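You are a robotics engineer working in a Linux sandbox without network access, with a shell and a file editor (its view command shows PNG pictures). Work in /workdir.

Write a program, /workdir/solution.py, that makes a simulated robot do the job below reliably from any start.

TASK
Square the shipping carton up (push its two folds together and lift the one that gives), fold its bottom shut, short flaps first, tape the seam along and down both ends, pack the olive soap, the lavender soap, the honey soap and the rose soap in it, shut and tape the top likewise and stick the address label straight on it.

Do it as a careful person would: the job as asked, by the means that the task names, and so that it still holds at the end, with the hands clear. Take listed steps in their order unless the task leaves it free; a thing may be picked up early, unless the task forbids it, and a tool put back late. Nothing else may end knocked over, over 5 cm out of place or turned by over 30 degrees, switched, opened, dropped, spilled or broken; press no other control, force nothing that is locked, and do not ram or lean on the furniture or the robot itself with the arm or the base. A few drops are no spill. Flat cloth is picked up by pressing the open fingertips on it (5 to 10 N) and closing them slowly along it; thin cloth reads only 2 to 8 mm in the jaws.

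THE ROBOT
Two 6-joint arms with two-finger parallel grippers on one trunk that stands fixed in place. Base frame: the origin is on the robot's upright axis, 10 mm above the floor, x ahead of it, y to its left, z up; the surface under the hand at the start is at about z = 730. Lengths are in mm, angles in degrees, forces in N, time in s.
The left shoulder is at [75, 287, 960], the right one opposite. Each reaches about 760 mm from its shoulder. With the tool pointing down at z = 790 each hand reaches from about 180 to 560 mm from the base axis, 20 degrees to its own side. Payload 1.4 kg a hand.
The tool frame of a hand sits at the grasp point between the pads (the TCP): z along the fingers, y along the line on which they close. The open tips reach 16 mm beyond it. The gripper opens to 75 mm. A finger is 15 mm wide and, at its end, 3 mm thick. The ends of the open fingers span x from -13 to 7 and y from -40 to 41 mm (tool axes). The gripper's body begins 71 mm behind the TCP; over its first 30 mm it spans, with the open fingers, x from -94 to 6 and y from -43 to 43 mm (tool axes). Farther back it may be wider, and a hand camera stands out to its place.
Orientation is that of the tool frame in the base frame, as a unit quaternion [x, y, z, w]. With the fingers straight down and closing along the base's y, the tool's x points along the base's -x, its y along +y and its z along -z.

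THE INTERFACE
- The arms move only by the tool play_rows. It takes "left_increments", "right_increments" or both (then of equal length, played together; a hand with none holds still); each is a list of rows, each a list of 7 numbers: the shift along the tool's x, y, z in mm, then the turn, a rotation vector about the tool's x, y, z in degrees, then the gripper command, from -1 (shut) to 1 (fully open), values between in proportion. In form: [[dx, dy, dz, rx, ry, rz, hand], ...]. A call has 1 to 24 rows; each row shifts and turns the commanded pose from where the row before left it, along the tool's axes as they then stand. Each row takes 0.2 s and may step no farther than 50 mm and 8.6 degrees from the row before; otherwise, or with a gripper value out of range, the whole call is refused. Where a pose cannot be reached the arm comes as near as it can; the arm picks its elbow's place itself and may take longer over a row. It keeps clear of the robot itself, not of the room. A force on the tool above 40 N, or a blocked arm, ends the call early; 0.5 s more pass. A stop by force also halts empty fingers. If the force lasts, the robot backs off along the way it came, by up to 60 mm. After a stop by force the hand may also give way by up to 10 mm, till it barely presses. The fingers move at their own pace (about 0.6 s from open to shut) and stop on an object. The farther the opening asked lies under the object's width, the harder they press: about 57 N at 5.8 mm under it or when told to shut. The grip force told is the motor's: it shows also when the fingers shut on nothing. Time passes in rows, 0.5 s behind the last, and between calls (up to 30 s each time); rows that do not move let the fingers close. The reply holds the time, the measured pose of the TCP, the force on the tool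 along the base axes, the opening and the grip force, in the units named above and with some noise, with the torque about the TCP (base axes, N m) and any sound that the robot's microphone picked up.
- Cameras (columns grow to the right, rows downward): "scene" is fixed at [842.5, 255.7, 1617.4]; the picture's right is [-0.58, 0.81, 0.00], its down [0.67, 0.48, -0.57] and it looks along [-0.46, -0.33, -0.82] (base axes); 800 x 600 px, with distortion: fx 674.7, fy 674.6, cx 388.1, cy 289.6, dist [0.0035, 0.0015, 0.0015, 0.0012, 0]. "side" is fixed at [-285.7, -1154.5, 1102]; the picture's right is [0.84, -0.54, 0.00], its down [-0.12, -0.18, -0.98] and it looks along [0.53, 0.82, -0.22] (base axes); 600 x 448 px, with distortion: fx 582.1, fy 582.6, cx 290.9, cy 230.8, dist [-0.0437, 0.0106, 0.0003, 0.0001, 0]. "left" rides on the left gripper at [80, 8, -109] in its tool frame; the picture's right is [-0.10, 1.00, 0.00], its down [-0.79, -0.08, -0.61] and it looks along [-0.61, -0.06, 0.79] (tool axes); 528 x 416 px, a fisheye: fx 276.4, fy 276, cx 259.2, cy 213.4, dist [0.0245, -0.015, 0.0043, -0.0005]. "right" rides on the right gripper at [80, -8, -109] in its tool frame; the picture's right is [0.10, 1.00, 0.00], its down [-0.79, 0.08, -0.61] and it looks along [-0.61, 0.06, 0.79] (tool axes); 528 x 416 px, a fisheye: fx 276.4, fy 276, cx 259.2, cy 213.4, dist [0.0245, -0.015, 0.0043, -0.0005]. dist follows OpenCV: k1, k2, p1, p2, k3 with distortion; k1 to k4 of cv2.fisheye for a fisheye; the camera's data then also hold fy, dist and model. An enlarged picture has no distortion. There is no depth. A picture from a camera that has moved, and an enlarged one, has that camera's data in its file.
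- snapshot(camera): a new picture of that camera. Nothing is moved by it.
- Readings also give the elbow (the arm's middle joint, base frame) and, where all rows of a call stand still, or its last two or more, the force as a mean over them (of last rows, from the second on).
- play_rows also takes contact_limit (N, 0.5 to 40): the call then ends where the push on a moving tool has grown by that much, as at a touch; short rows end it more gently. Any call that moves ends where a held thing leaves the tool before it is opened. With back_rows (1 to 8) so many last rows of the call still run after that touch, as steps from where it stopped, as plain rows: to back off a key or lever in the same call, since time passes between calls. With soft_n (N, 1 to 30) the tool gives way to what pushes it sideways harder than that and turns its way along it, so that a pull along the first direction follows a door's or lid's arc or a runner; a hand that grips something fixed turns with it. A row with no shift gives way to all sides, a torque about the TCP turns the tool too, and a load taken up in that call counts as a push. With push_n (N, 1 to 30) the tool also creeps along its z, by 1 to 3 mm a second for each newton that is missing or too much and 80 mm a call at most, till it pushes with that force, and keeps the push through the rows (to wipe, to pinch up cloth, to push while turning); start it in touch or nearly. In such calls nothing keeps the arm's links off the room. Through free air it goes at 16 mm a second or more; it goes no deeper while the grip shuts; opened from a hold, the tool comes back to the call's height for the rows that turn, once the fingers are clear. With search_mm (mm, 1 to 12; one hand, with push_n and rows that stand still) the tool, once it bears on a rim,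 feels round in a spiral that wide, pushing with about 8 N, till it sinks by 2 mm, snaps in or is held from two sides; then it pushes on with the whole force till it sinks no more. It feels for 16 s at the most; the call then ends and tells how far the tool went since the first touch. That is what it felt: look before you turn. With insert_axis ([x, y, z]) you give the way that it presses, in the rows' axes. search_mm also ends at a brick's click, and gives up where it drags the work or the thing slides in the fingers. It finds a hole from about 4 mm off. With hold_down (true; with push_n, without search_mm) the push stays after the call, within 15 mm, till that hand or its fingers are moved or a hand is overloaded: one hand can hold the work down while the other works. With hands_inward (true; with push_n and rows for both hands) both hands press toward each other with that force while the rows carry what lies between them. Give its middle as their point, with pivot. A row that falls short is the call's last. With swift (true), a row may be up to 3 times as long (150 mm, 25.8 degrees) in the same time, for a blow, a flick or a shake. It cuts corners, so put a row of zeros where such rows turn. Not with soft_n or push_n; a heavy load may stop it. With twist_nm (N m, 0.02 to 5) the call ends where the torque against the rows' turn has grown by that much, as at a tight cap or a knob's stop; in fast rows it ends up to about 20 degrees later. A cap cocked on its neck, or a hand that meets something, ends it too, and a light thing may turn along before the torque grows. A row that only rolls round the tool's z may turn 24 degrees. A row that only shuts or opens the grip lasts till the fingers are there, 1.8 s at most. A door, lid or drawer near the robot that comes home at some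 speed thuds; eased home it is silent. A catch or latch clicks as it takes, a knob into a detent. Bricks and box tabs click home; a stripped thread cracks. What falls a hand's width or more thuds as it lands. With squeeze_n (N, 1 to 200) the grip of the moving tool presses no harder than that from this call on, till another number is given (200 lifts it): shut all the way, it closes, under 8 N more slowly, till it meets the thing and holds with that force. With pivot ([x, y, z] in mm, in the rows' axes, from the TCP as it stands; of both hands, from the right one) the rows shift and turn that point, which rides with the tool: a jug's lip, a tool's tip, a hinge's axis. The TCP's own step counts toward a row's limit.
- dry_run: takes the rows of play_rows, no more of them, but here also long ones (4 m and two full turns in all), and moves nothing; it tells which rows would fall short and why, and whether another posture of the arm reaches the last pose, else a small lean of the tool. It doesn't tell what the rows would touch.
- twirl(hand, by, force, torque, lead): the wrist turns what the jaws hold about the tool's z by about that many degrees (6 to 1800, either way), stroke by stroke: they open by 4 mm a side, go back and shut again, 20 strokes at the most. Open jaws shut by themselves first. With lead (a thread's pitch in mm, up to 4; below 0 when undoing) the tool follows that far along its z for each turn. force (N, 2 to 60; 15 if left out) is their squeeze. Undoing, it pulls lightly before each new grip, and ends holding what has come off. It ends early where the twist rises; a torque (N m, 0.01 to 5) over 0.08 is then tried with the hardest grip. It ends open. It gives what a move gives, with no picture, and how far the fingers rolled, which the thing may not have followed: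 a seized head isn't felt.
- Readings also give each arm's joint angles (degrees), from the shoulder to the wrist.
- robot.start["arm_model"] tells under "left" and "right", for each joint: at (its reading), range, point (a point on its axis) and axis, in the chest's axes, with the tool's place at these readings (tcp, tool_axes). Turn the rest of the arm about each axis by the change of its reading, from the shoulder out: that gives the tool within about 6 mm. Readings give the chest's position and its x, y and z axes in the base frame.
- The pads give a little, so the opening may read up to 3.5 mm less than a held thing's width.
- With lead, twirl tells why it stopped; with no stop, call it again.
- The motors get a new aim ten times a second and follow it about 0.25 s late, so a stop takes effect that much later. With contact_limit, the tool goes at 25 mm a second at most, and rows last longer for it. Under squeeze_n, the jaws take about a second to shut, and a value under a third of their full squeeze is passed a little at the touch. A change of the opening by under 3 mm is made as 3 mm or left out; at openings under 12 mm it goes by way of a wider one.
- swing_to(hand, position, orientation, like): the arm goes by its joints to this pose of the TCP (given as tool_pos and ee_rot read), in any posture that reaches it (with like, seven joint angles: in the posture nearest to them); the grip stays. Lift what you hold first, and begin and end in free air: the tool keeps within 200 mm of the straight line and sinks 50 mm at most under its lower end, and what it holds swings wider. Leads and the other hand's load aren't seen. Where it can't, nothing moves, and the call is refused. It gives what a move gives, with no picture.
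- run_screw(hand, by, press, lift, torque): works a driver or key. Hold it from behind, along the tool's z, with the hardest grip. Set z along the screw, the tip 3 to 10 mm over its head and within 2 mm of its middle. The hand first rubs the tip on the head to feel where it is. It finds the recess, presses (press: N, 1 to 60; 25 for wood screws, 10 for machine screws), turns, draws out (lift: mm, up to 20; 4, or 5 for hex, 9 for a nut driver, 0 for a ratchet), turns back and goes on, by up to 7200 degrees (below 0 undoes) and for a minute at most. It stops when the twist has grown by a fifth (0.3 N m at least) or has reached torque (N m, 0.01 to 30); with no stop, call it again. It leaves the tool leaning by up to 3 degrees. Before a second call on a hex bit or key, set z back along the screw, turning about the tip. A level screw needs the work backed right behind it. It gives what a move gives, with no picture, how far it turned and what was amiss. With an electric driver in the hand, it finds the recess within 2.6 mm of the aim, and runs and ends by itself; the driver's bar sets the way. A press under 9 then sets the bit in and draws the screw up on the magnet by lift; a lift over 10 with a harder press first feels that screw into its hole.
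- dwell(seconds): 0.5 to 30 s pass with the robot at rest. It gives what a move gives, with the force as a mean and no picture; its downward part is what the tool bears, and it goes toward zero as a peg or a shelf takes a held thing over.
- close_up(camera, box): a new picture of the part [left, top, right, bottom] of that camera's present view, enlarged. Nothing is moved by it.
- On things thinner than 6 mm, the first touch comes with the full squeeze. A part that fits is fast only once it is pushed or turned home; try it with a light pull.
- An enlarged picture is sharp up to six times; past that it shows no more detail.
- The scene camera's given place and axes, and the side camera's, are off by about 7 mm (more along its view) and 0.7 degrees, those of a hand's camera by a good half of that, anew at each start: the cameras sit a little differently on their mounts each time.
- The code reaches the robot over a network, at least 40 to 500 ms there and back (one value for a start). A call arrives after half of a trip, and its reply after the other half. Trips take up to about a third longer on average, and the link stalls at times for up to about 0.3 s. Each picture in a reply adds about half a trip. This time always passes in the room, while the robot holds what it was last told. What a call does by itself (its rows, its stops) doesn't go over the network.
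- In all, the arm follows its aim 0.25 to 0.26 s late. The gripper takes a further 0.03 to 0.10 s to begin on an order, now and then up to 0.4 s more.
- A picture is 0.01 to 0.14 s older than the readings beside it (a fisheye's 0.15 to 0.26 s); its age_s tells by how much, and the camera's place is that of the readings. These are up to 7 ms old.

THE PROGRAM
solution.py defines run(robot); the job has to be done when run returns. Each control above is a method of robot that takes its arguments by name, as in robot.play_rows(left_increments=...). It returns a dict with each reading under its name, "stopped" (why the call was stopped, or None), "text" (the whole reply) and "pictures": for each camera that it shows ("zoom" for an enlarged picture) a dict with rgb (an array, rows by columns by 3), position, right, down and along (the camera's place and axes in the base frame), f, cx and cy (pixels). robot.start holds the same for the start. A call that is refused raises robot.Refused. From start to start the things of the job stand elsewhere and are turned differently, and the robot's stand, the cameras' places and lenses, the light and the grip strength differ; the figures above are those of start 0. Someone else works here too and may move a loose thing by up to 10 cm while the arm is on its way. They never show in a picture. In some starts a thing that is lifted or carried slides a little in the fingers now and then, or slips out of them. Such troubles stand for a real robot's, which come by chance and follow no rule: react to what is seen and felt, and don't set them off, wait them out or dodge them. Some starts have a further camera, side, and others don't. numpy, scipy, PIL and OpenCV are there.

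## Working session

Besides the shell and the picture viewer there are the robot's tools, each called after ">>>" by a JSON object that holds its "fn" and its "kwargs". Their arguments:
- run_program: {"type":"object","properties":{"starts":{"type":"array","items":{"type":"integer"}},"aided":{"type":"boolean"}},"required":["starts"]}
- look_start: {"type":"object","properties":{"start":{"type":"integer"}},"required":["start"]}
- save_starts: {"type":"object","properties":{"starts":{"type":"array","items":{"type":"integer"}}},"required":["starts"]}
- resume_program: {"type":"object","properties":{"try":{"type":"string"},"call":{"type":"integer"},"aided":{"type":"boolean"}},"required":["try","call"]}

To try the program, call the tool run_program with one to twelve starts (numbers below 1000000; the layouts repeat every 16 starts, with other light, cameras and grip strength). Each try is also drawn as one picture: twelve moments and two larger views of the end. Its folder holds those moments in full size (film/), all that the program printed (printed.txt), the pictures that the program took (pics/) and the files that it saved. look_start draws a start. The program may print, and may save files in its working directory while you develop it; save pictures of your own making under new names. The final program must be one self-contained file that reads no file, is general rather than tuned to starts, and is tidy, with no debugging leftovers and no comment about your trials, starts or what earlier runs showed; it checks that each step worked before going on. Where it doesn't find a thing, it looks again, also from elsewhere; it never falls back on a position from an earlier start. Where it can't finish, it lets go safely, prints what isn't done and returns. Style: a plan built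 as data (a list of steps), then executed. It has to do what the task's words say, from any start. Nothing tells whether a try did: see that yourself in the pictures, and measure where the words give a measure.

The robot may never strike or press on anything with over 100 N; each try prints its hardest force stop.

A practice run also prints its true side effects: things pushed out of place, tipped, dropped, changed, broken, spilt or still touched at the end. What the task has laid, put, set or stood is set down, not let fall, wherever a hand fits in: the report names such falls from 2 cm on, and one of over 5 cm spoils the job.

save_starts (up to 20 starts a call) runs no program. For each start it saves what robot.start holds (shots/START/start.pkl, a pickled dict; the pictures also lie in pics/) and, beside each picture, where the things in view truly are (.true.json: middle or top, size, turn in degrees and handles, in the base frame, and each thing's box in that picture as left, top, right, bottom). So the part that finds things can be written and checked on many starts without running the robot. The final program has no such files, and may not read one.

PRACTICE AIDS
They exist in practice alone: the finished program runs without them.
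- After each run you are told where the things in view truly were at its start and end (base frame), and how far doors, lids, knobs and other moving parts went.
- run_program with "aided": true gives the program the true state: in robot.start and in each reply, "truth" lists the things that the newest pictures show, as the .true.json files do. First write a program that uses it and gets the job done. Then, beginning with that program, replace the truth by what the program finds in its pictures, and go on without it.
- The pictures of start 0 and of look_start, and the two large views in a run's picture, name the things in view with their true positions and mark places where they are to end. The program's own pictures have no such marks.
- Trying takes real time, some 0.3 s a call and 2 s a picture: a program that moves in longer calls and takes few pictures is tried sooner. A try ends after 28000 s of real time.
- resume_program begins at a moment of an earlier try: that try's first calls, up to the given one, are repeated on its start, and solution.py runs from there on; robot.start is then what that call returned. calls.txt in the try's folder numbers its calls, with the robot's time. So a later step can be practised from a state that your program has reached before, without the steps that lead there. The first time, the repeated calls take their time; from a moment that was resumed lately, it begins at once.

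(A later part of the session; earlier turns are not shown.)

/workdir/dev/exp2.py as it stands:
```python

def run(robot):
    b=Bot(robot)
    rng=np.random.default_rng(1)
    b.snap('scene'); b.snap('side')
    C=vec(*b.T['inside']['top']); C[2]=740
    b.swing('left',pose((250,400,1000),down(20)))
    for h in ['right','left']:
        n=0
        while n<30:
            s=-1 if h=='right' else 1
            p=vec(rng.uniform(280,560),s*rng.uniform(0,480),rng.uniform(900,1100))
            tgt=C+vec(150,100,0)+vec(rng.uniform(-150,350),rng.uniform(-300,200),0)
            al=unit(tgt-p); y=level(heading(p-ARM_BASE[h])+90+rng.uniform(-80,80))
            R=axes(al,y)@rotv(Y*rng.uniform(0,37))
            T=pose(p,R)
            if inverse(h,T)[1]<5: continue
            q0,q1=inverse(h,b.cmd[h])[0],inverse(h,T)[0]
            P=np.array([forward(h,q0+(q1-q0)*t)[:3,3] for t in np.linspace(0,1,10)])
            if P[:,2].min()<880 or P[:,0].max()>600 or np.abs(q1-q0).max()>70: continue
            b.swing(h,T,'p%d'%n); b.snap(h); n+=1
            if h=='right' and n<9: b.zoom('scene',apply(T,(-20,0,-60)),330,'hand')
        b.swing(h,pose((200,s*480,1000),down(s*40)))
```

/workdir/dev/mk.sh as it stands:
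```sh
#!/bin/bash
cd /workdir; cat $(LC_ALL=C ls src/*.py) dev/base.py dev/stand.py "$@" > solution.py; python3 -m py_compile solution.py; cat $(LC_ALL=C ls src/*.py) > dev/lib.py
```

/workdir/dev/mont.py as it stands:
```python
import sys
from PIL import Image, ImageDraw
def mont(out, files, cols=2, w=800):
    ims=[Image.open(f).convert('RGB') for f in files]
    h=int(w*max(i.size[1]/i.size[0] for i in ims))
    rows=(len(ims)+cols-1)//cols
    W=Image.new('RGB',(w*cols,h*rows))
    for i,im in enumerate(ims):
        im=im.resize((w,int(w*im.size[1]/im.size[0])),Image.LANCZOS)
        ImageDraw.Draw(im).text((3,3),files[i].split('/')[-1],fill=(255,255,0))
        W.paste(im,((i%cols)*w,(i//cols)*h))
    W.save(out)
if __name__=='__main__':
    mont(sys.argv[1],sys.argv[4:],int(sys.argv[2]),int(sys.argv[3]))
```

View /workdir/runs/094_start173/film.png

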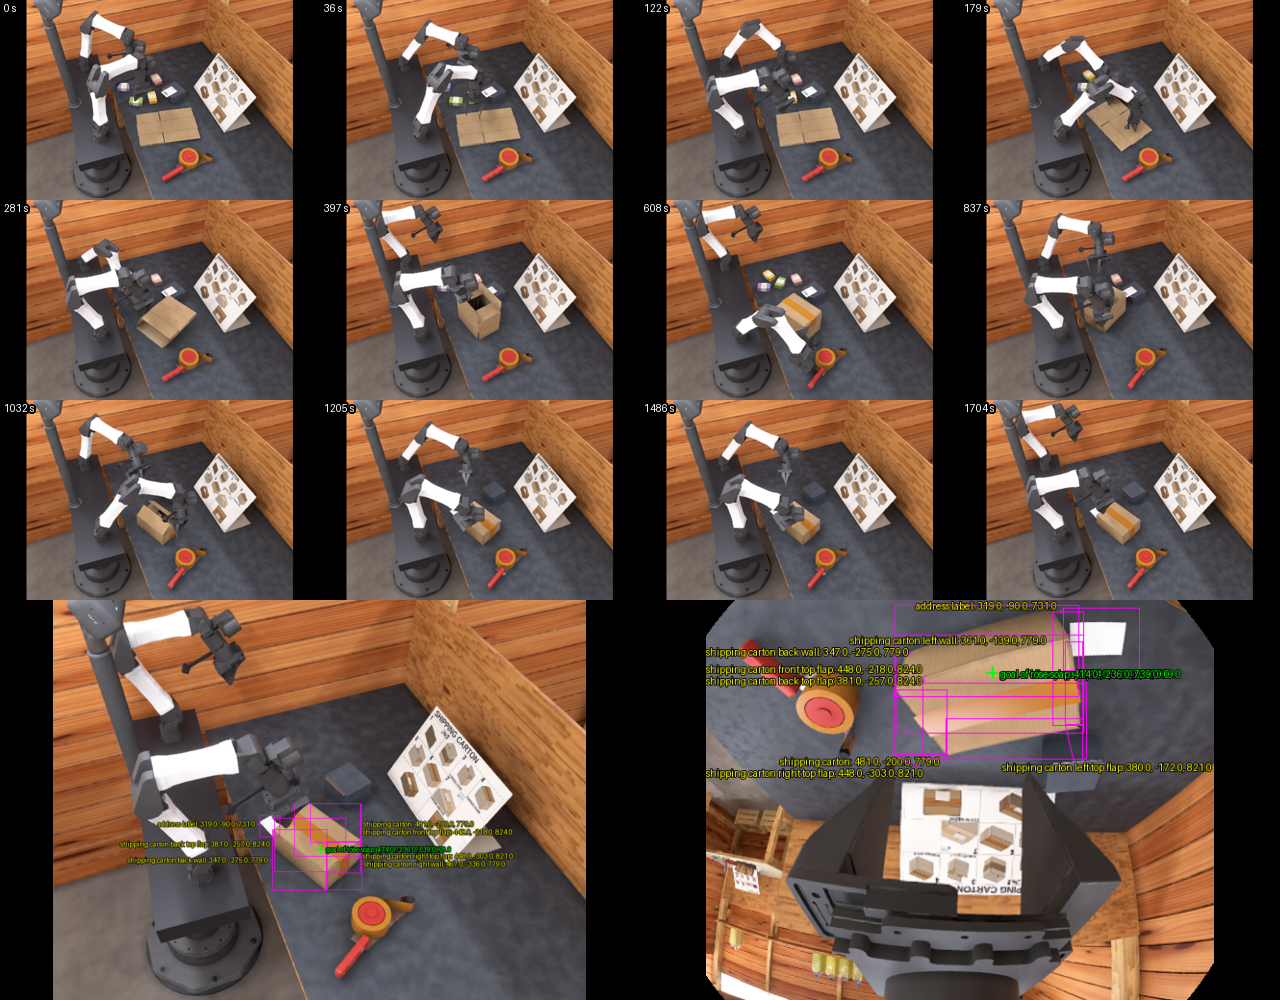

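```bash
cd /workdir; cat src/j_label.py; tail -n +615 runs/094_start173/calls.txt | head -120 | cut -c1-110 | awk '{printf "%s | ", $0} NR%2==0{print ""}' | head -5
```

```text
# ---------------------------------------------------------------- the label

LABEL_TIP = vec(-32, 0, 0)  # where the fingertips hold it, from its middle
PINCHES = np.array(list(product(range(-45, 46, 15), (1, -1), (5, 15, 25, 35))))  # skew, way, dip
LABEL_BALLS = np.array([(x, y, 0, 18) for x in (-25, 0, 25) for y in (-15, 15)], float)
SHEET = block(HERE, (-45, -30, -0.5), (45, 30, 0.5))
DABBING = ON_TOP[::3]
DABS = [(x, y * (-1)**k) for k, x in enumerate((36, 12, -12, -36)) for y in (-20, 0, 20)]
LABEL_SPOTS = np.array([turn(Z, way) @ shift(x, y) for way, x, y in product((0, 180), (-25, 0), (-38, 38))])


def label_grasp(skew, way, dip):
    """The tool on the label's free end, one finger above and one below it. It bends the label, but does not twist it."""
    return touching(LABEL_TIP - X * abs(skew) / 15, rotv(Y * dip) @ rotv(Z * skew) @ axes(X, way * Z))


def peel_ways(feeder):
    """For each pinch, the way to the label's free end and off the feeder with it."""
    stops = feeder @ np.array([shift(x, 0, 75 + z) for x, z in ((-50, 0), (0, 0), (-80, 8), (-90, 50))])
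    return np.array([stops @ label_grasp(*pinch) for pinch in PINCHES])


def lay_ways(top):
    """For each pinch and spot, the way that lays the label on the carton, its far end first, and leaves it."""
    stops = top @ LABEL_SPOTS[:, None] @ [shift(x, 0, z) for x, z in ((14, 80), (14, 42), (4, 24), (0, 4), (-30, 8), (-45, 50))]
    return np.array([stops @ label_grasp(skew, way, 32) for skew, way, _ in PINCHES])


def dab_ways(spot, places):
    """A fingertip's poses over the label and at some places on it, for many attitudes of the hand."""
    return spot @ np.array([shift(*places[0], 50)] + [shift(x, y) for x, y in places]) @ DABBING[:, None]


def pin_way(rig, side, laying, spot):
    """The way by which the other hand comes to hold the label's far end down, while one is laying it."""
    room = Room(rig.table, rig.solids("carton"), sweep(side, [laying], 12))
    return room.choose(OTHER[side], dab_ways(spot, [(28, 0)]), "the label", dislike=30 * DABBING[:, 2, 2])


def label_ways(job, box):
    """The hand that takes the label, its ways off the feeder and onto the carton, and where the label is to lie."""
    rig, top = job.rig, box @ shift(0, 0, job.rim + 4)
    peels, lays = peel_ways(job.scene["label"]), lay_ways(top)
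    room = Room(rig.table, rig.solids("label", "carton") + carton_solids(box, job.rim, job.flaps))
    marks = np.array([np.minimum(room.ease(side, peels, 30)[:, None], Room(rig.table, rig.solids("carton"))
                                 .ease(side, np.concatenate(lays), 12).reshape(lays.shape[:2])) for side in SIDES])
    check(marks.max() > 8, "no hand has a clear way to the label")
    marks = np.where(marks < 8, -999, marks - (np.abs(PINCHES) @ (0.1, 0, 0.1))[:, None])
    ways = [(own[k, n], side, peels[k], lays[k, n], top @ LABEL_SPOTS[n])
            for side, own in zip(SIDES, marks) for n, k in enumerate(own.argmax(0)) if own[k, n] > -999]
    return max(ways, key=lambda way: way[0] + 15 * possible(pin_way, rig, way[1], way[3][3], way[4]))[1:]


def clear_feeder(job):
    """Slide the shut carton aside where it blocks the way to the label."""
    rig = job.rig
    job.see("label")
    if possible(label_ways, job, job.box):
        return
    boxes = sites(rig, range(340, 501, 20), range(-380, 121, 25), range(-100, -49, 10))
    feeder = [block(job.scene["label"], (-300, -60, 0), (0, 60, 75))]
    dislike = (wanting(np.min([space(rig, [blend(job.box, box, s) for box in boxes], BOX_BODY) for s in (0.5, 1)], axis=0), 12, 40)
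               + wanting(job.scene.inland(carried(boxes, BOX_BODY)).min(1), 0, 30)
               + 2 * wanting(distance(carried(boxes, BOX_BODY), feeder).min(1), -30, 50) + remoteness(boxes, job.box) / 40)

    def rehearse(box):
        label_ways(job, box)
        clasp_ways(rig, *shove_way(job.sites["work"], box, job.rim))

    shove_box(job, first_workable(boxes, dislike, rehearse, "label the carton"), lambda: label_ways(job, job.box))


def label_slip(job, side, peel):
    """See, by the other hand's camera, how far the label has slid and turned in the fingers, in the tool's axes."""
    job.rig.travel(side, peel[-1])
    seat = inv(peel[1]) @ job.scene["label"] @ shift(0, 0, 75)
    flat, droop, views = job.rig[side].pose @ seat, math.degrees(math.asin(abs(seat[1, 0]))), []

    def hanging(values):
        return turn(Y, droop + values[3], LABEL_TIP) @ slid(pose(LABEL_TIP), values) @ pose(-LABEL_TIP)

    def sheet(values):
        return apply(flat @ hanging(values), corners(SHEET))

    for _ in range(3):
        view = job.watch([OTHER[side]], sheet((30, 0, 0, 4)), 66, 280, views, 0.5 * flat[:3, 0])
        views.append(view)
        values, shown, amiss = fit([view], [[evidence(view, paper_look)]], lambda v: [[sheet(v)]], (0, 0, 0, 4),
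                                   (3, 3, 4, 5), stiffness=vec(3, 3, 20, 1))
        record(job, 'seat', [view], flat=flat, got=values)
        log('  label slip', I(values), round(droop), round(shown, 2), round(amiss, 2))
        if shown > 0.25 and amiss < 0.15:
            return seat @ hanging((*values[:3], 0)) @ inv(seat @ hanging((0, 0, 0, 0)))
    view = job.watch([OTHER[side]], apply(job.scene["label"], corners(LABEL[0])), 68, 330)
    if settle([view], [([evidence(view, paper_look)], LABEL)], job.scene["label"])[1] > 0.6:
        job.rig[side].release()
        raise Trouble("the label has stayed on the feeder")
    return HERE


def pinch_label(rig, side):
    rig[side].take("label", inv(label_grasp(0, 1, 0)), 0, (0, 0, 0), LABEL_BALLS)
    rig.grip({side: 0})


def peel_label(job):
    """Draw the label off the feeder, noting the hand, the way that it goes, and the label's way and spot on the carton."""
    rig = job.rig
    clear_feeder(job)
    side, peel, lay, spot = label_ways(job, job.box)
    log('  label', side, I(apply(inv(job.scene["label"]) @ peel[1], (0, 0, 100)) - apply(inv(job.scene["label"]), peel[1][:3, 3])), rel(job.box, spot), possible(pin_way, rig, side, lay[3], spot))
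    job.approach({side: peel}, 30)
    rig.move({side: peel[1]}, speed=50)
    job.peeled = side, peel, inv(spot) @ lay, inv(job.box) @ spot
    pinch_label(rig, side)
    DEV(job, 'shut', [side], peel[1][:3, 3], 260)
    rig.move({side: peel[2:]}, speed=40)


def lay_label(job, side, peel, lay, spot):
    """Lay the label on the carton, hold it down if the other hand reaches it, and draw the fingers out from under it."""
    rig, spot, other = job.rig, job.box @ spot, OTHER[side]
    slipped = spot @ lay @ inv(label_slip(job, side, peel))
    lay = shift(0, 0, (apply(spot @ lay[3], TIP) - apply(slipped[3], TIP))[2]) @ slipped
    job.free(other, lay)
    rig.travel(side, lay[0])
    rig.move({side: lay[1:4]}, speed=40)
    rig[side].release()
    job.label, away = spot, {side: lay[5]}
    with suppress(Trouble):
        over, on = pin_way(rig, side, lay[3], spot)
        rig.grip({other: 0})
        rig.travel(other, over)
        away[other] = over
        rig.move({other: on}, speed=40)
        rig.move({other: on}, push={other: (-4 * Z, TIP)})
    DEV(job, 'laid', (), spot[:3, 3], 260)
    rig.grip({side: 12})
    rig.move({side: lay[4]}, speed=30)
    rig.ease_off(*SIDES)
    rig.move(away, speed=60)


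def find_label(job):
    """Note where the label lies on the carton; tells whether it does."""
    views = []
    for _ in range(2):
        views.append(job.watch(SIDES, apply(job.label, corners(SHEET)), 70, 280, views))
        place, shown, _ = settle(views[-1:], [([evidence(views[-1], paper_look)], [SHEET])], job.label)
        record(job, 'stuck', views[-1:]); log('  stuck', rel(job.box, place), round(shown, 2))
        if shown > 0.6 and apart(place, job.label)[0] < 50:
            job.label = place
            return True
    return False


def stick_label(job):
    if job.label is None:
        if not any(job.rig[side].holds for side in SIDES):
            peel_label(job)
        lay_label(job, *job.peeled)
    if not find_label(job):
        job.label = None
        pinch_label(job.rig, job.peeled[0])
        raise Trouble("the label has stayed on the finger")


def smooth_label(job):
    rig, ways = job.rig, dab_ways(job.label, DABS)
    side, k = job.either_hand(ways[:, (0, 1, -1)], "the label", 0, 30 * DABBING[:, 2, 2])
    job.approach({side: ways[k]}, 0)
    rig.move({side: [shift(0, 0, up) @ T for T in ways[k, 1:] for up in (10, 0, 0, 0, 0, 10)]}, speed=120,
             push={side: (np.outer((0, 0, 4, 4, 0, 0) * len(DABS), -Z), TIP)})
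    rig.move({side: shift(0, 0, 50) @ ways[k, -1]})
    check(find_label(job), "the label is not on the carton")
    check(abs(wrap(heading((inv(job.box) @ job.label)[:, 0]), 180)) < 8, "the label is not straight")
615 1200.7 s play_rows | 616 1202.2 s play_rows | 
617 1203.4 s dwell | 618 1203.6 s snapshot | 
619 1205.4 s play_rows | 620 1206.3 s play_rows | 
621 1207.3 s play_rows | 622 1210.4 s play_rows | 
623 1214.0 s play_rows | 624 1217.4 s play_rows | 
```

```bash
cd /workdir; awk '$1>=575 && $1<=665 {printf "%s %s %s | ", $1,$2,$4}' runs/094_start173/calls.txt; echo; ls runs/094_start173/pics | grep png | tail -45 | tr '\n' ' '
```

```text
575 1126.3 snapshot | 576 1128.9 play_rows | 577 1130.2 play_rows | 578 1131.4 dwell | 579 1131.6 snapshot | 580 1134.0 play_rows | 581 1135.2 dwell | 582 1135.4 snapshot | 583 1138.5 play_rows | 584 1140.0 play_rows | 585 1141.2 dwell | 586 1141.4 snapshot | 587 1144.5 play_rows | 588 1145.7 dwell | 589 1145.9 snapshot | 590 1150.4 play_rows | 591 1151.7 play_rows | 592 1155.5 play_rows | 593 1157.2 play_rows | 594 1158.6 play_rows | 595 1162.7 play_rows | 596 1163.6 play_rows | 597 1167.8 play_rows | 598 1169.0 dwell | 599 1169.2 snapshot | 600 1173.3 play_rows | 601 1177.3 play_rows | 602 1180.3 play_rows | 603 1181.8 play_rows | 604 1184.7 play_rows | 605 1186.8 play_rows | 606 1187.8 play_rows | 607 1189.1 play_rows | 608 1191.0 play_rows | 609 1191.9 play_rows | 610 1193.6 play_rows | 611 1195.2 play_rows | 612 1196.7 play_rows | 613 1197.9 dwell | 614 1198.1 snapshot | 615 1200.7 play_rows | 616 1202.2 play_rows | 617 1203.4 dwell | 618 1203.6 snapshot | 619 1205.4 play_rows | 620 1206.3 play_rows | 621 1207.3 play_rows | 622 1210.4 play_rows | 623 1214.0 play_rows | 624 1217.4 play_rows | 625 1218.6 dwell | 626 1218.8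 snapshot | 627 1224.4 play_rows | 628 1226.8 play_rows | 629 1227.9 dwell | 630 1228.1 snapshot | 631 1230.1 play_rows | 632 1231.3 dwell | 633 1231.5 snapshot | 634 1234.0 play_rows | 635 1235.2 dwell | 636 1235.5 snapshot | 637 1237.0 play_rows | 638 1238.2 dwell | 639 1238.4 snapshot | 640 1242.5 play_rows | 641 1247.3 play_rows | 642 1250.2 play_rows | 643 1251.8 play_rows | 644 1254.7 play_rows | 645 1256.8 play_rows | 646 1257.7 play_rows | 647 1259.0 play_rows | 648 1260.9 play_rows | 649 1261.8 play_rows | 650 1263.6 play_rows | 651 1265.2 play_rows | 652 1266.7 play_rows | 653 1267.9 dwell | 654 1268.1 snapshot | 655 1270.9 play_rows | 656 1272.4 play_rows | 657 1273.6 dwell | 658 1273.8 snapshot | 659 1275.6 play_rows | 660 1276.5 play_rows | 661 1277.4 play_rows | 662 1280.6 play_rows | 663 1284.1 play_rows | 664 1287.3 play_rows | 665 1288.5 dwell | 
694_right.png 709_right.png 714_left.png 722_right.png 726_right.png 729_right.png 732_right.png 735_right.png 751_right.png 755_left.png 763_right.png 767_right.png 770_right.png 773_right.png 776_right.png 791_right.png 796_left.png 804_right.png 808_right.png 811_right.png 814_right.png 817_right.png 832_right.png 836_left.png 845_right.png 849_right.png 852_right.png 855_right.png 858_right.png 873_right.png 877_left.png 886_right.png 890_right.png 893_right.png 896_right.png 899_right.png 914_right.png 918_left.png 926_right.png 930_right.png 934_right.png 937_right.png 940_right.png 955_right.png 959_left.png 
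```

```bash
cd /workdir; ls runs/094_start173/pics | grep png | tail -60 | head -18 | tr '\n' ' '; F=$(ls runs/094_start173/pics/*.png | tail -58 | head -9); python3 dev/mont.py dev/m.png 3 430 $F
```

```text
591_right.png 599_right.png 622_right.png 628_right.png 632_right.png 635_right.png 639_left.png 643_right.png 653_right.png 668_right.png 672_left.png 681_right.png 685_right.png 688_right.png 691_right.png 694_right.png 709_right.png 714_left.png 
```

View /workdir/dev/m.png

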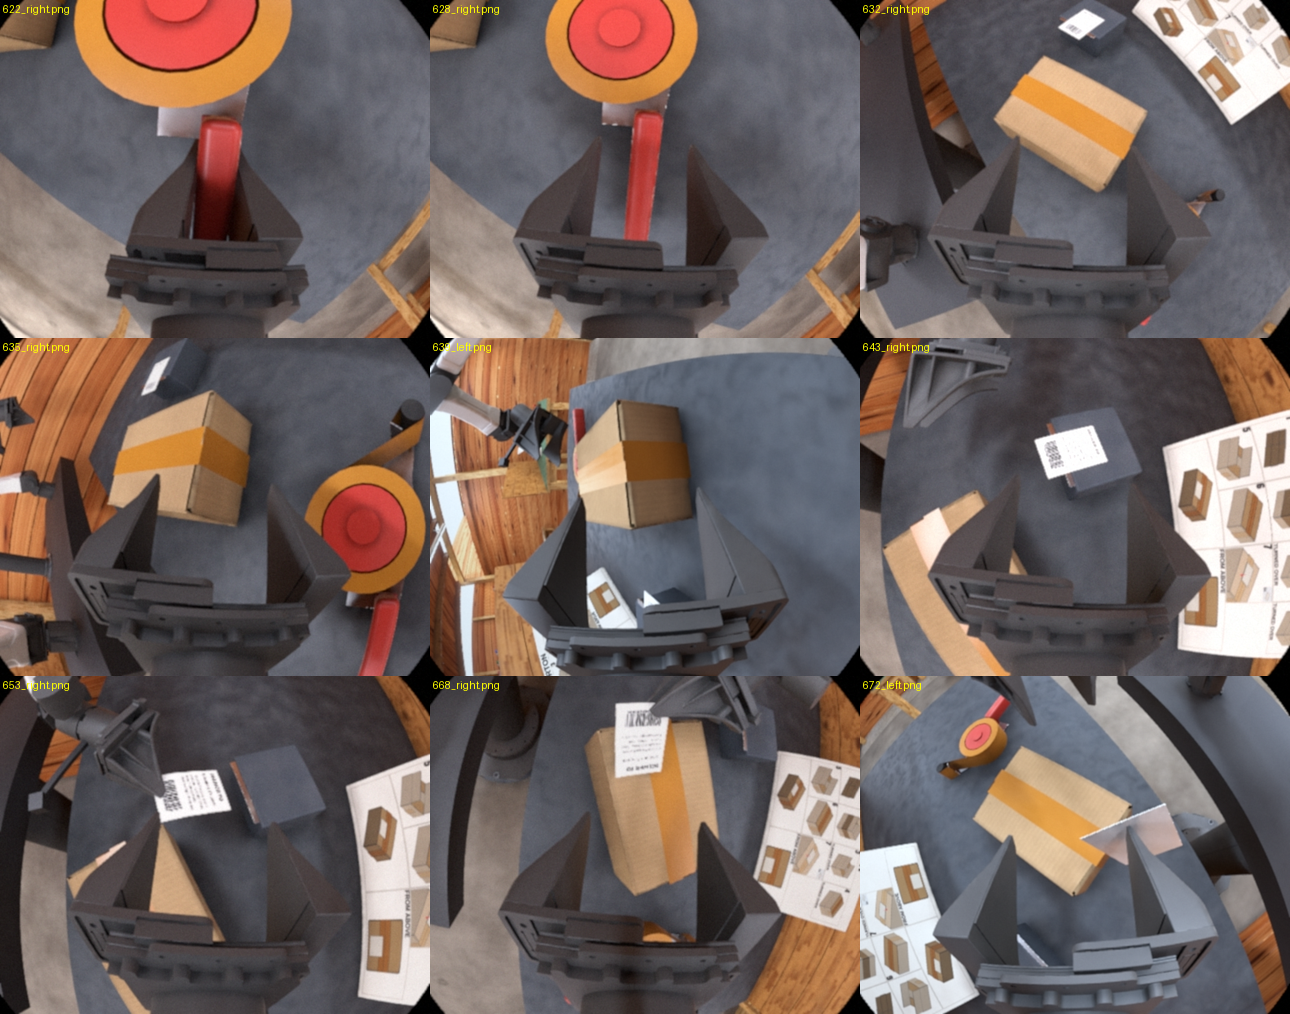

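```bash
cd /workdir; F=$(ls runs/094_start173/pics/*.png | tail -49 | head -9); python3 dev/mont.py dev/m.png 3 400 $F; echo 'def run(robot): dev_run(robot,tries=2)' > dev/exp2.py; dev/mk.sh dev/exp2.py; cat dev/base.py | head -120
```

```text
import pickle, time, os, sys, traceback
np.set_printoptions(precision=1, suppress=True, linewidth=200)
_LOG = open('log.txt', 'w') if not os.environ.get('OFFLINE') else sys.stdout
def log(*a):
    print(*a, file=_LOG); _LOG.flush()

class Spy:
    """dev wrapper: counts calls, keeps truth, saves debug pictures"""
    def __init__(s, robot):
        s.r=robot; s.start=robot.start; s.Refused=robot.Refused; s.n=0; s.T={}; s.k=0; s.cams={}; s.moved=-1; s.see(robot.start)
    def see(s,r):
        for t in r.get('truth',[]): s.T[t['name'].replace('shipping carton','').strip() or 'front wall']=dict(t,n=s.n)
    def __getattr__(s,name):
        def call(**kw):
            s.n+=1; r=getattr(s.r,name)(**kw); s.see(r)
            if name=='play_rows': s.moved=s.n
            if name in('play_rows','dwell'):
                extra=[l for l in r['text'].split('\n') if not l.startswith(('left_','right_','chest','time_s','left joints','right joints','stops so far','hardest'))]
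                if extra and 'as much as was asked' not in extra[0]: log(f'  [{s.n}]',' / '.join(extra).replace(' hand out of reach, approached as far as the arm can',' SHORT').replace('the arm would meet the ','').replace('the force on the tool changed by as much as was asked','touch').split('; the commanded pose')[0][:150])
            return r
        return call
    def zoom(s, cam, p, size, tag=''):
        if cam not in s.cams: s.cams[cam] = s.start['pictures'][cam] if cam in s.start['pictures'] else s.snapshot(camera=cam)['pictures'][cam]
        c = s.cams[cam]; d = np.asarray(p) - c['position']; z = d @ c['along']
        u, v = c['cx'] + c['f'] * (d @ c['right'])/z, c['cy'] + c['f'] * (d @ c['down'])/z; r = c['f'] * size / z / 2
        H,W=c['rgb'].shape[:2]; r=min(r,W/2-2); u=np.clip(u,r,W-r); v=np.clip(v,.75*r,H-.75*r)
        s.save(s.close_up(camera=cam,box=[int(a) for a in (u - r, v - .75 * r, u + r, v + .75 * r)])['pictures']['zoom']['rgb'],cam+'_'+tag)
    def save(s,rgb,tag):
        cv2.imwrite(f'{s.k:03d}_{tag}.png',rgb[...,::-1]); s.k+=1
    def carton(s, tag=''):
        f=s.T.get('front wall',{}); g=lambda n:f"{s.T[n]['now']:.0f}" if n in s.T and s.T[n]['n']>=s.n-1 else '?'
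        log('  T',tag, *([I(f['centre']), f['yaw'], f['tilt']] if f.get('n',-9)>=s.n-1 else []),'W',g('left wall'),g('back wall'),*[e[0]+' '+','.join(g(f'{k} {e} flap') for k in ('left','right','front','back')) for e in ('bottom','top')])
def I(v): return ','.join(str(int(round(a))) for a in v)
def show(rig,tag,hs=SIDES):
    log(f'[{rig.robot.n}]',tag,*[f"|{h[0]} {I(rig[h].pose[:3,3])} e{I(rig[h].read[:3,3]-rig[h].aim[:3,3])} {apart(rig[h].read,rig[h].aim)[1]:.0f}d F{I(rig[h].force)} w{rig[h].width}" for h in ([hs] if isinstance(hs,str) else hs)])
def keep(rig,name,**more):
    rig.rest()
    pickle.dump(dict(hands={h:vars(rig[h]) for h in SIDES},zero=ZERO_ERRORS,table=rig.table,things=rig.things,T=rig.robot.T,cams=rig.robot.cams,n=rig.robot.n,**more),open(name+'.pkl','wb'))
def load(robot,path):
    d=pickle.load(open('/workdir/runs/'+path+'.pkl','rb')); spy=Spy(robot); spy.T={**d['T'],**spy.T}; spy.n=d['n']; spy.cams=d['cams']; rig=Rig(spy)
    for h in SIDES: vars(rig[h]).update(d['hands'][h])
    ZERO_ERRORS.update(d.get('zero') or {h:d['hands'][h]['offsets'] for h in SIDES})
    if 'zero' not in d: JOINT_GIVE[:]=(0,.1,.1,.4,.4,.4); JOINT_PLAY[:]=0
    rig.table=d.get('table',733); rig.things=d.get('things',{})
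    return rig,spy,d
tip=touching
def true_things(rig):
    for n,t in rig.robot.T.items():
        if 'soap' in n or 'feeder' in n:
            s=vec(*t['size'])/2; rig.things[n]=[block(pose(t['centre'],rotv(Z*t['yaw'])),-s,s)]
def box_frame(spy,zt=733):
    f=spy.T['front wall']; new=lambda n:spy.T[n]['n']>=spy.n-1
    a,b=('front wall','back wall') if new('back wall') and new('front wall') else ('left wall','right wall')
    if not (new(a) and new(b)): log('  STALE')
    c=(vec(*spy.T[a]['centre'])+spy.T[b]['centre'])/2
    return pose((c[0],c[1],zt),rotv(Z*f['yaw']))
```

View /workdir/dev/m.png

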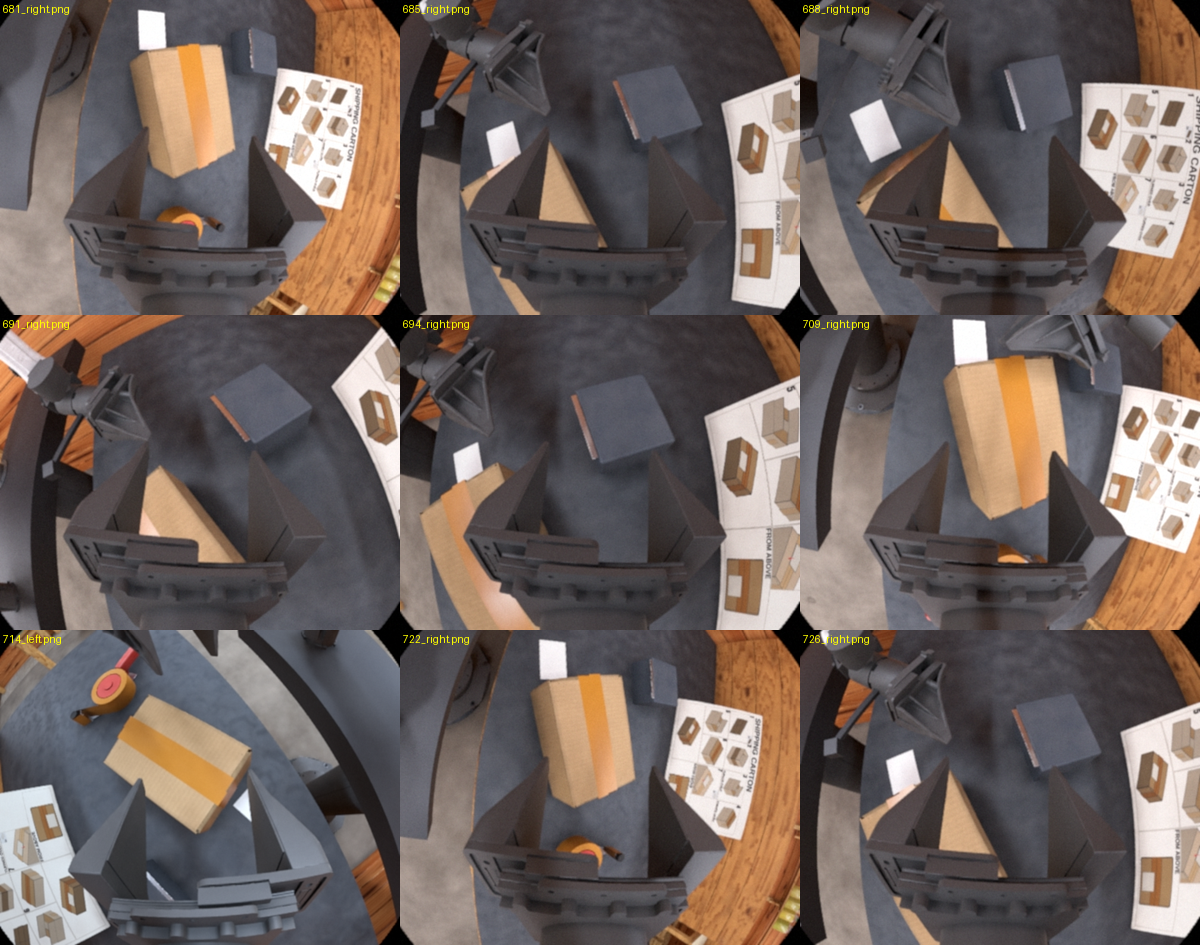

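>>> {"fn": "run_program", "kwargs": {"starts": [164,173], "aided": true}}

```text
start 164: the program ran to its end; ended at 688 s after 318 calls; force stops 0; side effects: none; picture: runs/095_start164/film.png
truly, at the start (base frame, mm): shipping carton middle [359.0, -79.0, 748.0], turned -89.0 degrees; olive soap middle [266.0, 109.0, 763.0], turned 4.0 degrees; shipping carton inside top [320.0, -80.0, 825.0], turned -89.0 degrees; lavender soap middle [244.0, 250.0, 763.0], turned -32.0 degrees; honey soap middle [393.0, 88.0, 763.0], turned 168.0 degrees; rose soap middle [474.0, 269.0, 763.0], turned 86.0 degrees; address label middle [498.0, 149.0, 821.0], turned -89.0 degrees; shipping carton left bottom flap middle [279.0, -45.0, 755.0], turned to 0.0 degrees (shut 90.0, open 0.0); shipping carton front bottom flap middle [276.0, -80.0, 748.0], turned to 0.0 degrees (shut 90.0, open 0.0); shipping carton left wall middle [359.0, -44.0, 755.0], turned to 2.0 degrees (shut 90.0, open 0.0); label feeder middle [536.0, 150.0, 784.0], turned -89.0 degrees; shipping carton back bottom flap middle [279.0, -230.0, 757.0], turned to 0.0 degrees (shut 90.0, open 0.0); shipping carton left top flap middle [439.0, -42.0, 755.0], turned to 0.0 degrees (shut 90.0, open 0.0); shipping carton front top flap middle [443.0, -77.0, 748.0], turned to 0.0 degrees (shut 90.0, open 0.0); shipping carton back wall middle [362.0, -229.0, 757.0], turned to 178.0 degrees (shut 90.0, open 0.0); shipping carton right bottom flap middle [283.0, -265.0, 751.0], turned to -0.0 degrees (shut 90.0, open 0.0)
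truly, at the end (base frame, mm): olive soap middle [266.0, 109.0, 763.0], turned 4.0 degrees; shipping carton inside top [329.0, -93.0, 825.0], turned -88.0 degrees; lavender soap middle [244.0, 250.0, 763.0], turned -32.0 degrees; honey soap middle [365.0, 320.0, 763.0], turned 132.0 degrees; rose soap middle [474.0, 269.0, 763.0], turned 86.0 degrees; address label middle [498.0, 149.0, 821.0], turned -89.0 degrees; shipping carton back bottom flap middle [290.0, -244.0, 757.0], turned to 0.0 degrees (shut 90.0, open 0.0); shipping carton right bottom flap middle [295.0, -279.0, 751.0], turned to -0.0 degrees (shut 90.0, open 0.0); shipping carton back wall middle [374.0, -241.0, 757.0], turned to 178.0 degrees (shut 90.0, open 0.0); shipping carton right wall middle [375.0, -277.0, 751.0], turned to 2.0 degrees (shut 90.0, open 0.0); shipping carton back top flap middle [458.0, -239.0, 757.0], turned to 0.5 degrees (shut 90.0, open 0.0); shipping carton right top flap middle [455.0, -274.0, 751.0], turned to -0.1 degrees (shut 90.0, open 0.0); red tape gun middle [421.0, -469.0, 775.0], turned 11.0 degrees; shipping carton front bottom flap middle [285.0, -94.0, 748.0], turned to 0.0 degrees (shut 90.0, open 0.0); shipping carton left bottom flap middle [288.0, -59.0, 755.0], turned to 0.0 degrees (shut 90.0, open 0.0); shipping carton left wall middle [368.0, -57.0, 755.0], turned to 2.0 degrees (shut 90.0, open 0.0)
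truly, parts that move: shipping carton left bottom flap turns from 90 (shut) to 0 (open) degrees: 0 at the start, 0 to 0 on the way, 0 at the end; shipping carton front bottom flap turns from 90 (shut) to 0 (open) degrees: 0 at the start, 0 to 0 on the way, 0 at the end; shipping carton left wall turns from 90 (shut) to 0 (open) degrees: 2 at the start, 2 to 2 on the way, 2 at the end; shipping carton back bottom flap turns from 90 (shut) to 0 (open) degrees: 0 at the start, 0 to 0 on the way, 0 at the end; shipping carton left top flap turns from 90 (shut) to 0 (open) degrees: 0 at the start, 0 to 0 on the way, 0 at the end; shipping carton front top flap turns from 90 (shut) to 0 (open) degrees: 0 at the start, 0 to 0 on the way, 0 at the end; shipping carton back wall turns from 90 (shut) to 0 (open) degrees: 178 at the start, 178 to 178 on the way, 178 at the end; shipping carton right bottom flap turns from 90 (shut) to 0 (open) degrees: -0 at the start, -0 to -0 on the way, -0 at the end
Could not slide the flat carton within reach: the flat carton does not follow the fingers
Could not slide the flat carton within reach: the flat carton does not follow the fingers

start 173: the program ran to its end; ended at 1295 s after 700 calls; force stops 0; side effects: so label is still touched; picture: runs/095_start173/film.png
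truly, at the start (base frame, mm): shipping carton middle [392.0, -241.0, 733.0], turned -9.0 degrees; olive soap middle [334.0, -3.0, 748.0], turned -22.0 degrees; shipping carton inside top [386.0, -280.0, 810.0], turned -9.0 degrees; lavender soap middle [289.0, 152.0, 748.0], turned -20.0 degrees; honey soap middle [448.0, -3.0, 748.0], turned -97.0 degrees; rose soap middle [529.0, 157.0, 748.0], turned 97.0 degrees; address label middle [555.0, -39.0, 806.0], turned -71.0 degrees; shipping carton left top flap middle [370.0, -157.0, 739.0], turned to 0.0 degrees (shut 90.0, open 0.0); shipping carton left wall middle [358.0, -236.0, 739.0], turned to 2.0 degrees (shut 90.0, open 0.0); shipping carton front top flap middle [406.0, -159.0, 733.0], turned to 0.0 degrees (shut 90.0, open 0.0); shipping carton left bottom flap middle [345.0, -315.0, 739.0], turned to 0.0 degrees (shut 90.0, open 0.0); shipping carton front bottom flap middle [379.0, -324.0, 733.0], turned to 0.0 degrees (shut 90.0, open 0.0); label feeder middle [591.0, -27.0, 769.0], turned -71.0 degrees; shipping carton back top flap middle [554.0, -182.0, 742.0], turned to 0.0 degrees (shut 90.0, open 0.0); shipping carton back wall middle [540.0, -265.0, 742.0], turned to 178.0 degrees (shut 90.0, open 0.0); shipping carton back bottom flap middle [527.0, -348.0, 742.0], turned to 0.0 degrees (shut 90.0, open 0.0)
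truly, at the end (base frame, mm): shipping carton middle [479.0, -195.0, 779.0], turned -61.0 degrees; olive soap middle [452.0, -274.0, 755.0], turned 118.0 degrees; shipping carton inside top [412.0, -231.0, 739.0], turned -61.0 degrees; lavender soap middle [398.0, -177.0, 755.0], turned -60.0 degrees; honey soap middle [457.0, -277.0, 788.0], turned 120.0 degrees; rose soap middle [403.0, -180.0, 788.0], turned -56.0 degrees; address label middle [336.0, 308.0, 1014.0], turned -176.0 degrees; shipping carton back top flap middle [381.0, -255.0, 824.0], turned to 90.2 degrees (shut 90.0, open 0.0); shipping carton back wall middle [347.0, -274.0, 779.0], turned to 92.6 degrees (shut 90.0, open 0.0); shipping carton left top flap middle [379.0, -169.0, 820.0], turned to 89.9 degrees (shut 90.0, open 0.0); shipping carton right top flap middle [447.0, -300.0, 820.0], turned to 89.9 degrees (shut 90.0, open 0.0); shipping carton front top flap middle [446.0, -213.0, 824.0], turned to 90.2 degrees (shut 90.0, open 0.0); shipping carton left wall middle [360.0, -136.0, 779.0], turned to 87.4 degrees (shut 90.0, open 0.0); shipping carton right wall middle [467.0, -332.0, 779.0], turned to 87.4 degrees (shut 90.0, open 0.0); shipping carton back bottom flap middle [381.0, -255.0, 733.0], turned to 90.0 degrees (shut 90.0, open 0.0); shipping carton left bottom flap middle [379.0, -169.0, 737.0], turned to 89.7 degrees (shut 90.0, open 0.0)
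truly, parts that move: shipping carton left top flap turns from 90 (shut) to 0 (open) degrees: 0 at the start, 0 to 101 on the way, 89.9 at the end; shipping carton left wall turns from 90 (shut) to 0 (open) degrees: 2 at the start, 2 to 134.6 on the way, 87.4 at the end; shipping carton front top flap turns from 90 (shut) to 0 (open) degrees: 0 at the start, -1.5 to 90.3 on the way, 90.2 at the end; shipping carton left bottom flap turns from 90 (shut) to 0 (open) degrees: 0 at the start, 0 to 117.3 on the way, 89.7 at the end; shipping carton front bottom flap turns from 90 (shut) to 0 (open) degrees: 0 at the start, -1.8 to 90.3 on the way, 90 at the end; shipping carton back top flap turns from 90 (shut) to 0 (open) degrees: 0 at the start, -2 to 90.3 on the way, 90.2 at the end; shipping carton back wall turns from 90 (shut) to 0 (open) degrees: 178 at the start, 45.4 to 178 on the way, 92.6 at the end; shipping carton back bottom flap turns from 90 (shut) to 0 (open) degrees: 0 at the start, -6.7 to 90.3 on the way, 90 at the end
Could not stick the label on: the label has stayed on the finger
Could not stick the label on: the label has stayed on the finger
```

```bash
cd /workdir; head -70 runs/095_start164/log.txt | cut -c1-220; echo ......; sed -n '/^#26/,$p' runs/095_start173/log.txt | cut -c1-220; ls runs/095_start173/*.png | tail -8
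```

```text
#0 [0] 0s find the things
#1 [59] 102s choose where to work
  site shut 460,-180 -52 d 2
  site turn 455,-190 -86 d 1
  site pack 365,-140 -146 d 3
  site square 395,-100 -64 d 12
  site stand 404,-144 -92 d 2
#2 [60] 127s move the soaps out of the way
  [63] honey l d 0,0,0 q 97/0
  shift honey l -> 380,310 -30
  [67] honey l d 3,1,0 q 95/2
#3 [77] 160s look at the flat carton
  [80] carton r 354,-92,-93 d -2,-1,-2 a 2 true [2.0] q 86/4
#4 [81] 168s slide the flat carton within reach
  [93] carton r 361,-96,-92 d -24,-30,-31 a 2 true [2.0] q 85/1
  [97] carton l 361,-97,-92 d 1,0,0 a 2 true [2.0] q 86/1
  [109] carton r 363,-97,-91 d -21,-29,-30 a 2 true [2.0] q 86/1
  [113] carton l 363,-99,-91 d 2,0,0 a 2 true [2.0] q 86/1
  [125] carton r 363,-98,-91 d -21,-30,-30 a 2 true [2.0] q 86/1
  [129] carton l 363,-98,-91 d 0,0,0 a 2 true [2.0] q 85/1
  [141] carton r 364,-99,-91 d -19,-30,-30 a 2 true [2.0] q 86/1
  [145] carton l 364,-101,-91 d 2,0,0 a 2 true [2.0] q 86/1
  [157] carton r 362,-99,-91 d -20,-31,-30 a 2 true [2.0] q 86/1
  [161] carton l 363,-100,-91 d 2,1,0 a 2 true [2.0] q 85/1
  [173] carton r 363,-99,-91 d -19,-31,-30 a 2 true [2.0] q 86/1
  [177] carton l 365,-101,-91 d 2,2,0 a 2 true [2.0] q 86/1
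  [189] carton r 364,-101,-91 d -17,-30,-30 a 2 true [2.0] q 86/1
  [193] carton l 364,-101,-91 d 1,0,0 a 2 true [2.0] q 86/1
TROUBLE [193] the flat carton does not follow the fingers @
  [201] carton r 363,-102,-93 d 1,-1,-1 a 2 true [2.0] q 86/4
  [213] carton r 364,-100,-91 d -18,-30,-30 a 2 true [2.0] q 86/0
  [217] carton l 365,-102,-91 d 3,2,0 a 2 true [2.0] q 86/1
  [229] carton r 364,-101,-91 d -17,-31,-30 a 2 true [2.0] q 85/1
  [233] carton l 365,-102,-91 d 1,1,0 a 2 true [2.0] q 86/1
  [245] carton r 364,-101,-91 d -17,-30,-30 a 2 true [2.0] q 86/1
  [249] carton l 364,-102,-91 d 1,0,0 a 2 true [2.0] q 86/1
  [261] carton r 365,-100,-91 d -17,-30,-31 a 2 true [2.0] q 86/0
  [265] carton l 365,-102,-91 d 2,0,0 a 2 true [2.0] q 86/1
  [277] carton r 365,-104,-91 d -14,-31,-31 a 2 true [2.0] q 86/1
  [281] carton l 365,-106,-91 d 2,0,0 a 2 true [2.0] q 90/1
  [293] carton r 364,-102,-91 d -16,-31,-30 a 2 true [2.0] q 85/1
  [297] carton l 364,-103,-91 d 2,1,0 a 2 true [2.0] q 85/2
  [309] carton r 364,-102,-91 d -16,-32,-30 a 2 true [2.0] q 86/1
  [313] carton l 364,-100,-91 d -2,0,0 a 2 true [2.0] q 86/1
TROUBLE [313] the flat carton does not follow the fingers @
GAVE UP
......
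#26 [627] 1158s stick the label on
  [630] label r d 0,-1,-1 q 100/0
  label left 68,-71,-18 -25,-38,0 True
[635] shut |l 514,-54,814 e1,0,5 1d F-1,1,3 w0.3
  label slip 0,0,0,3 15 0.73 0.0
  stuck -79,-31,-14 0.76
  stuck -22,-38,5 0.0
TROUBLE [662] the label has stayed on the finger @
  [670] carton r 414,-241,-63 d 2,1,-2 a 90,90,92,90 true 90,90,90,90 sh 90/87 q 93/3
  label slip 0,2,12,-3 15 0.71 0.01
  stuck -79,-34,-13 0.82
  stuck -82,-45,3 0.96
TROUBLE [694] the label has stayed on the finger @
GAVE UP
runs/095_start173/033_scene_roll.png
runs/095_start173/034_scene_roll.png
runs/095_start173/035_scene_shut.png
runs/095_start173/036_scene_laid.png
runs/095_start173/037_scene_fail.png
runs/095_start173/038_scene_laid.png
runs/095_start173/039_scene_fail.png
runs/095_start173/film.png
```

```bash
cd /workdir; python3 dev/mont.py dev/m.png 2 620 runs/095_start173/03[5678]_scene*.png
```

```text
(no output)
```

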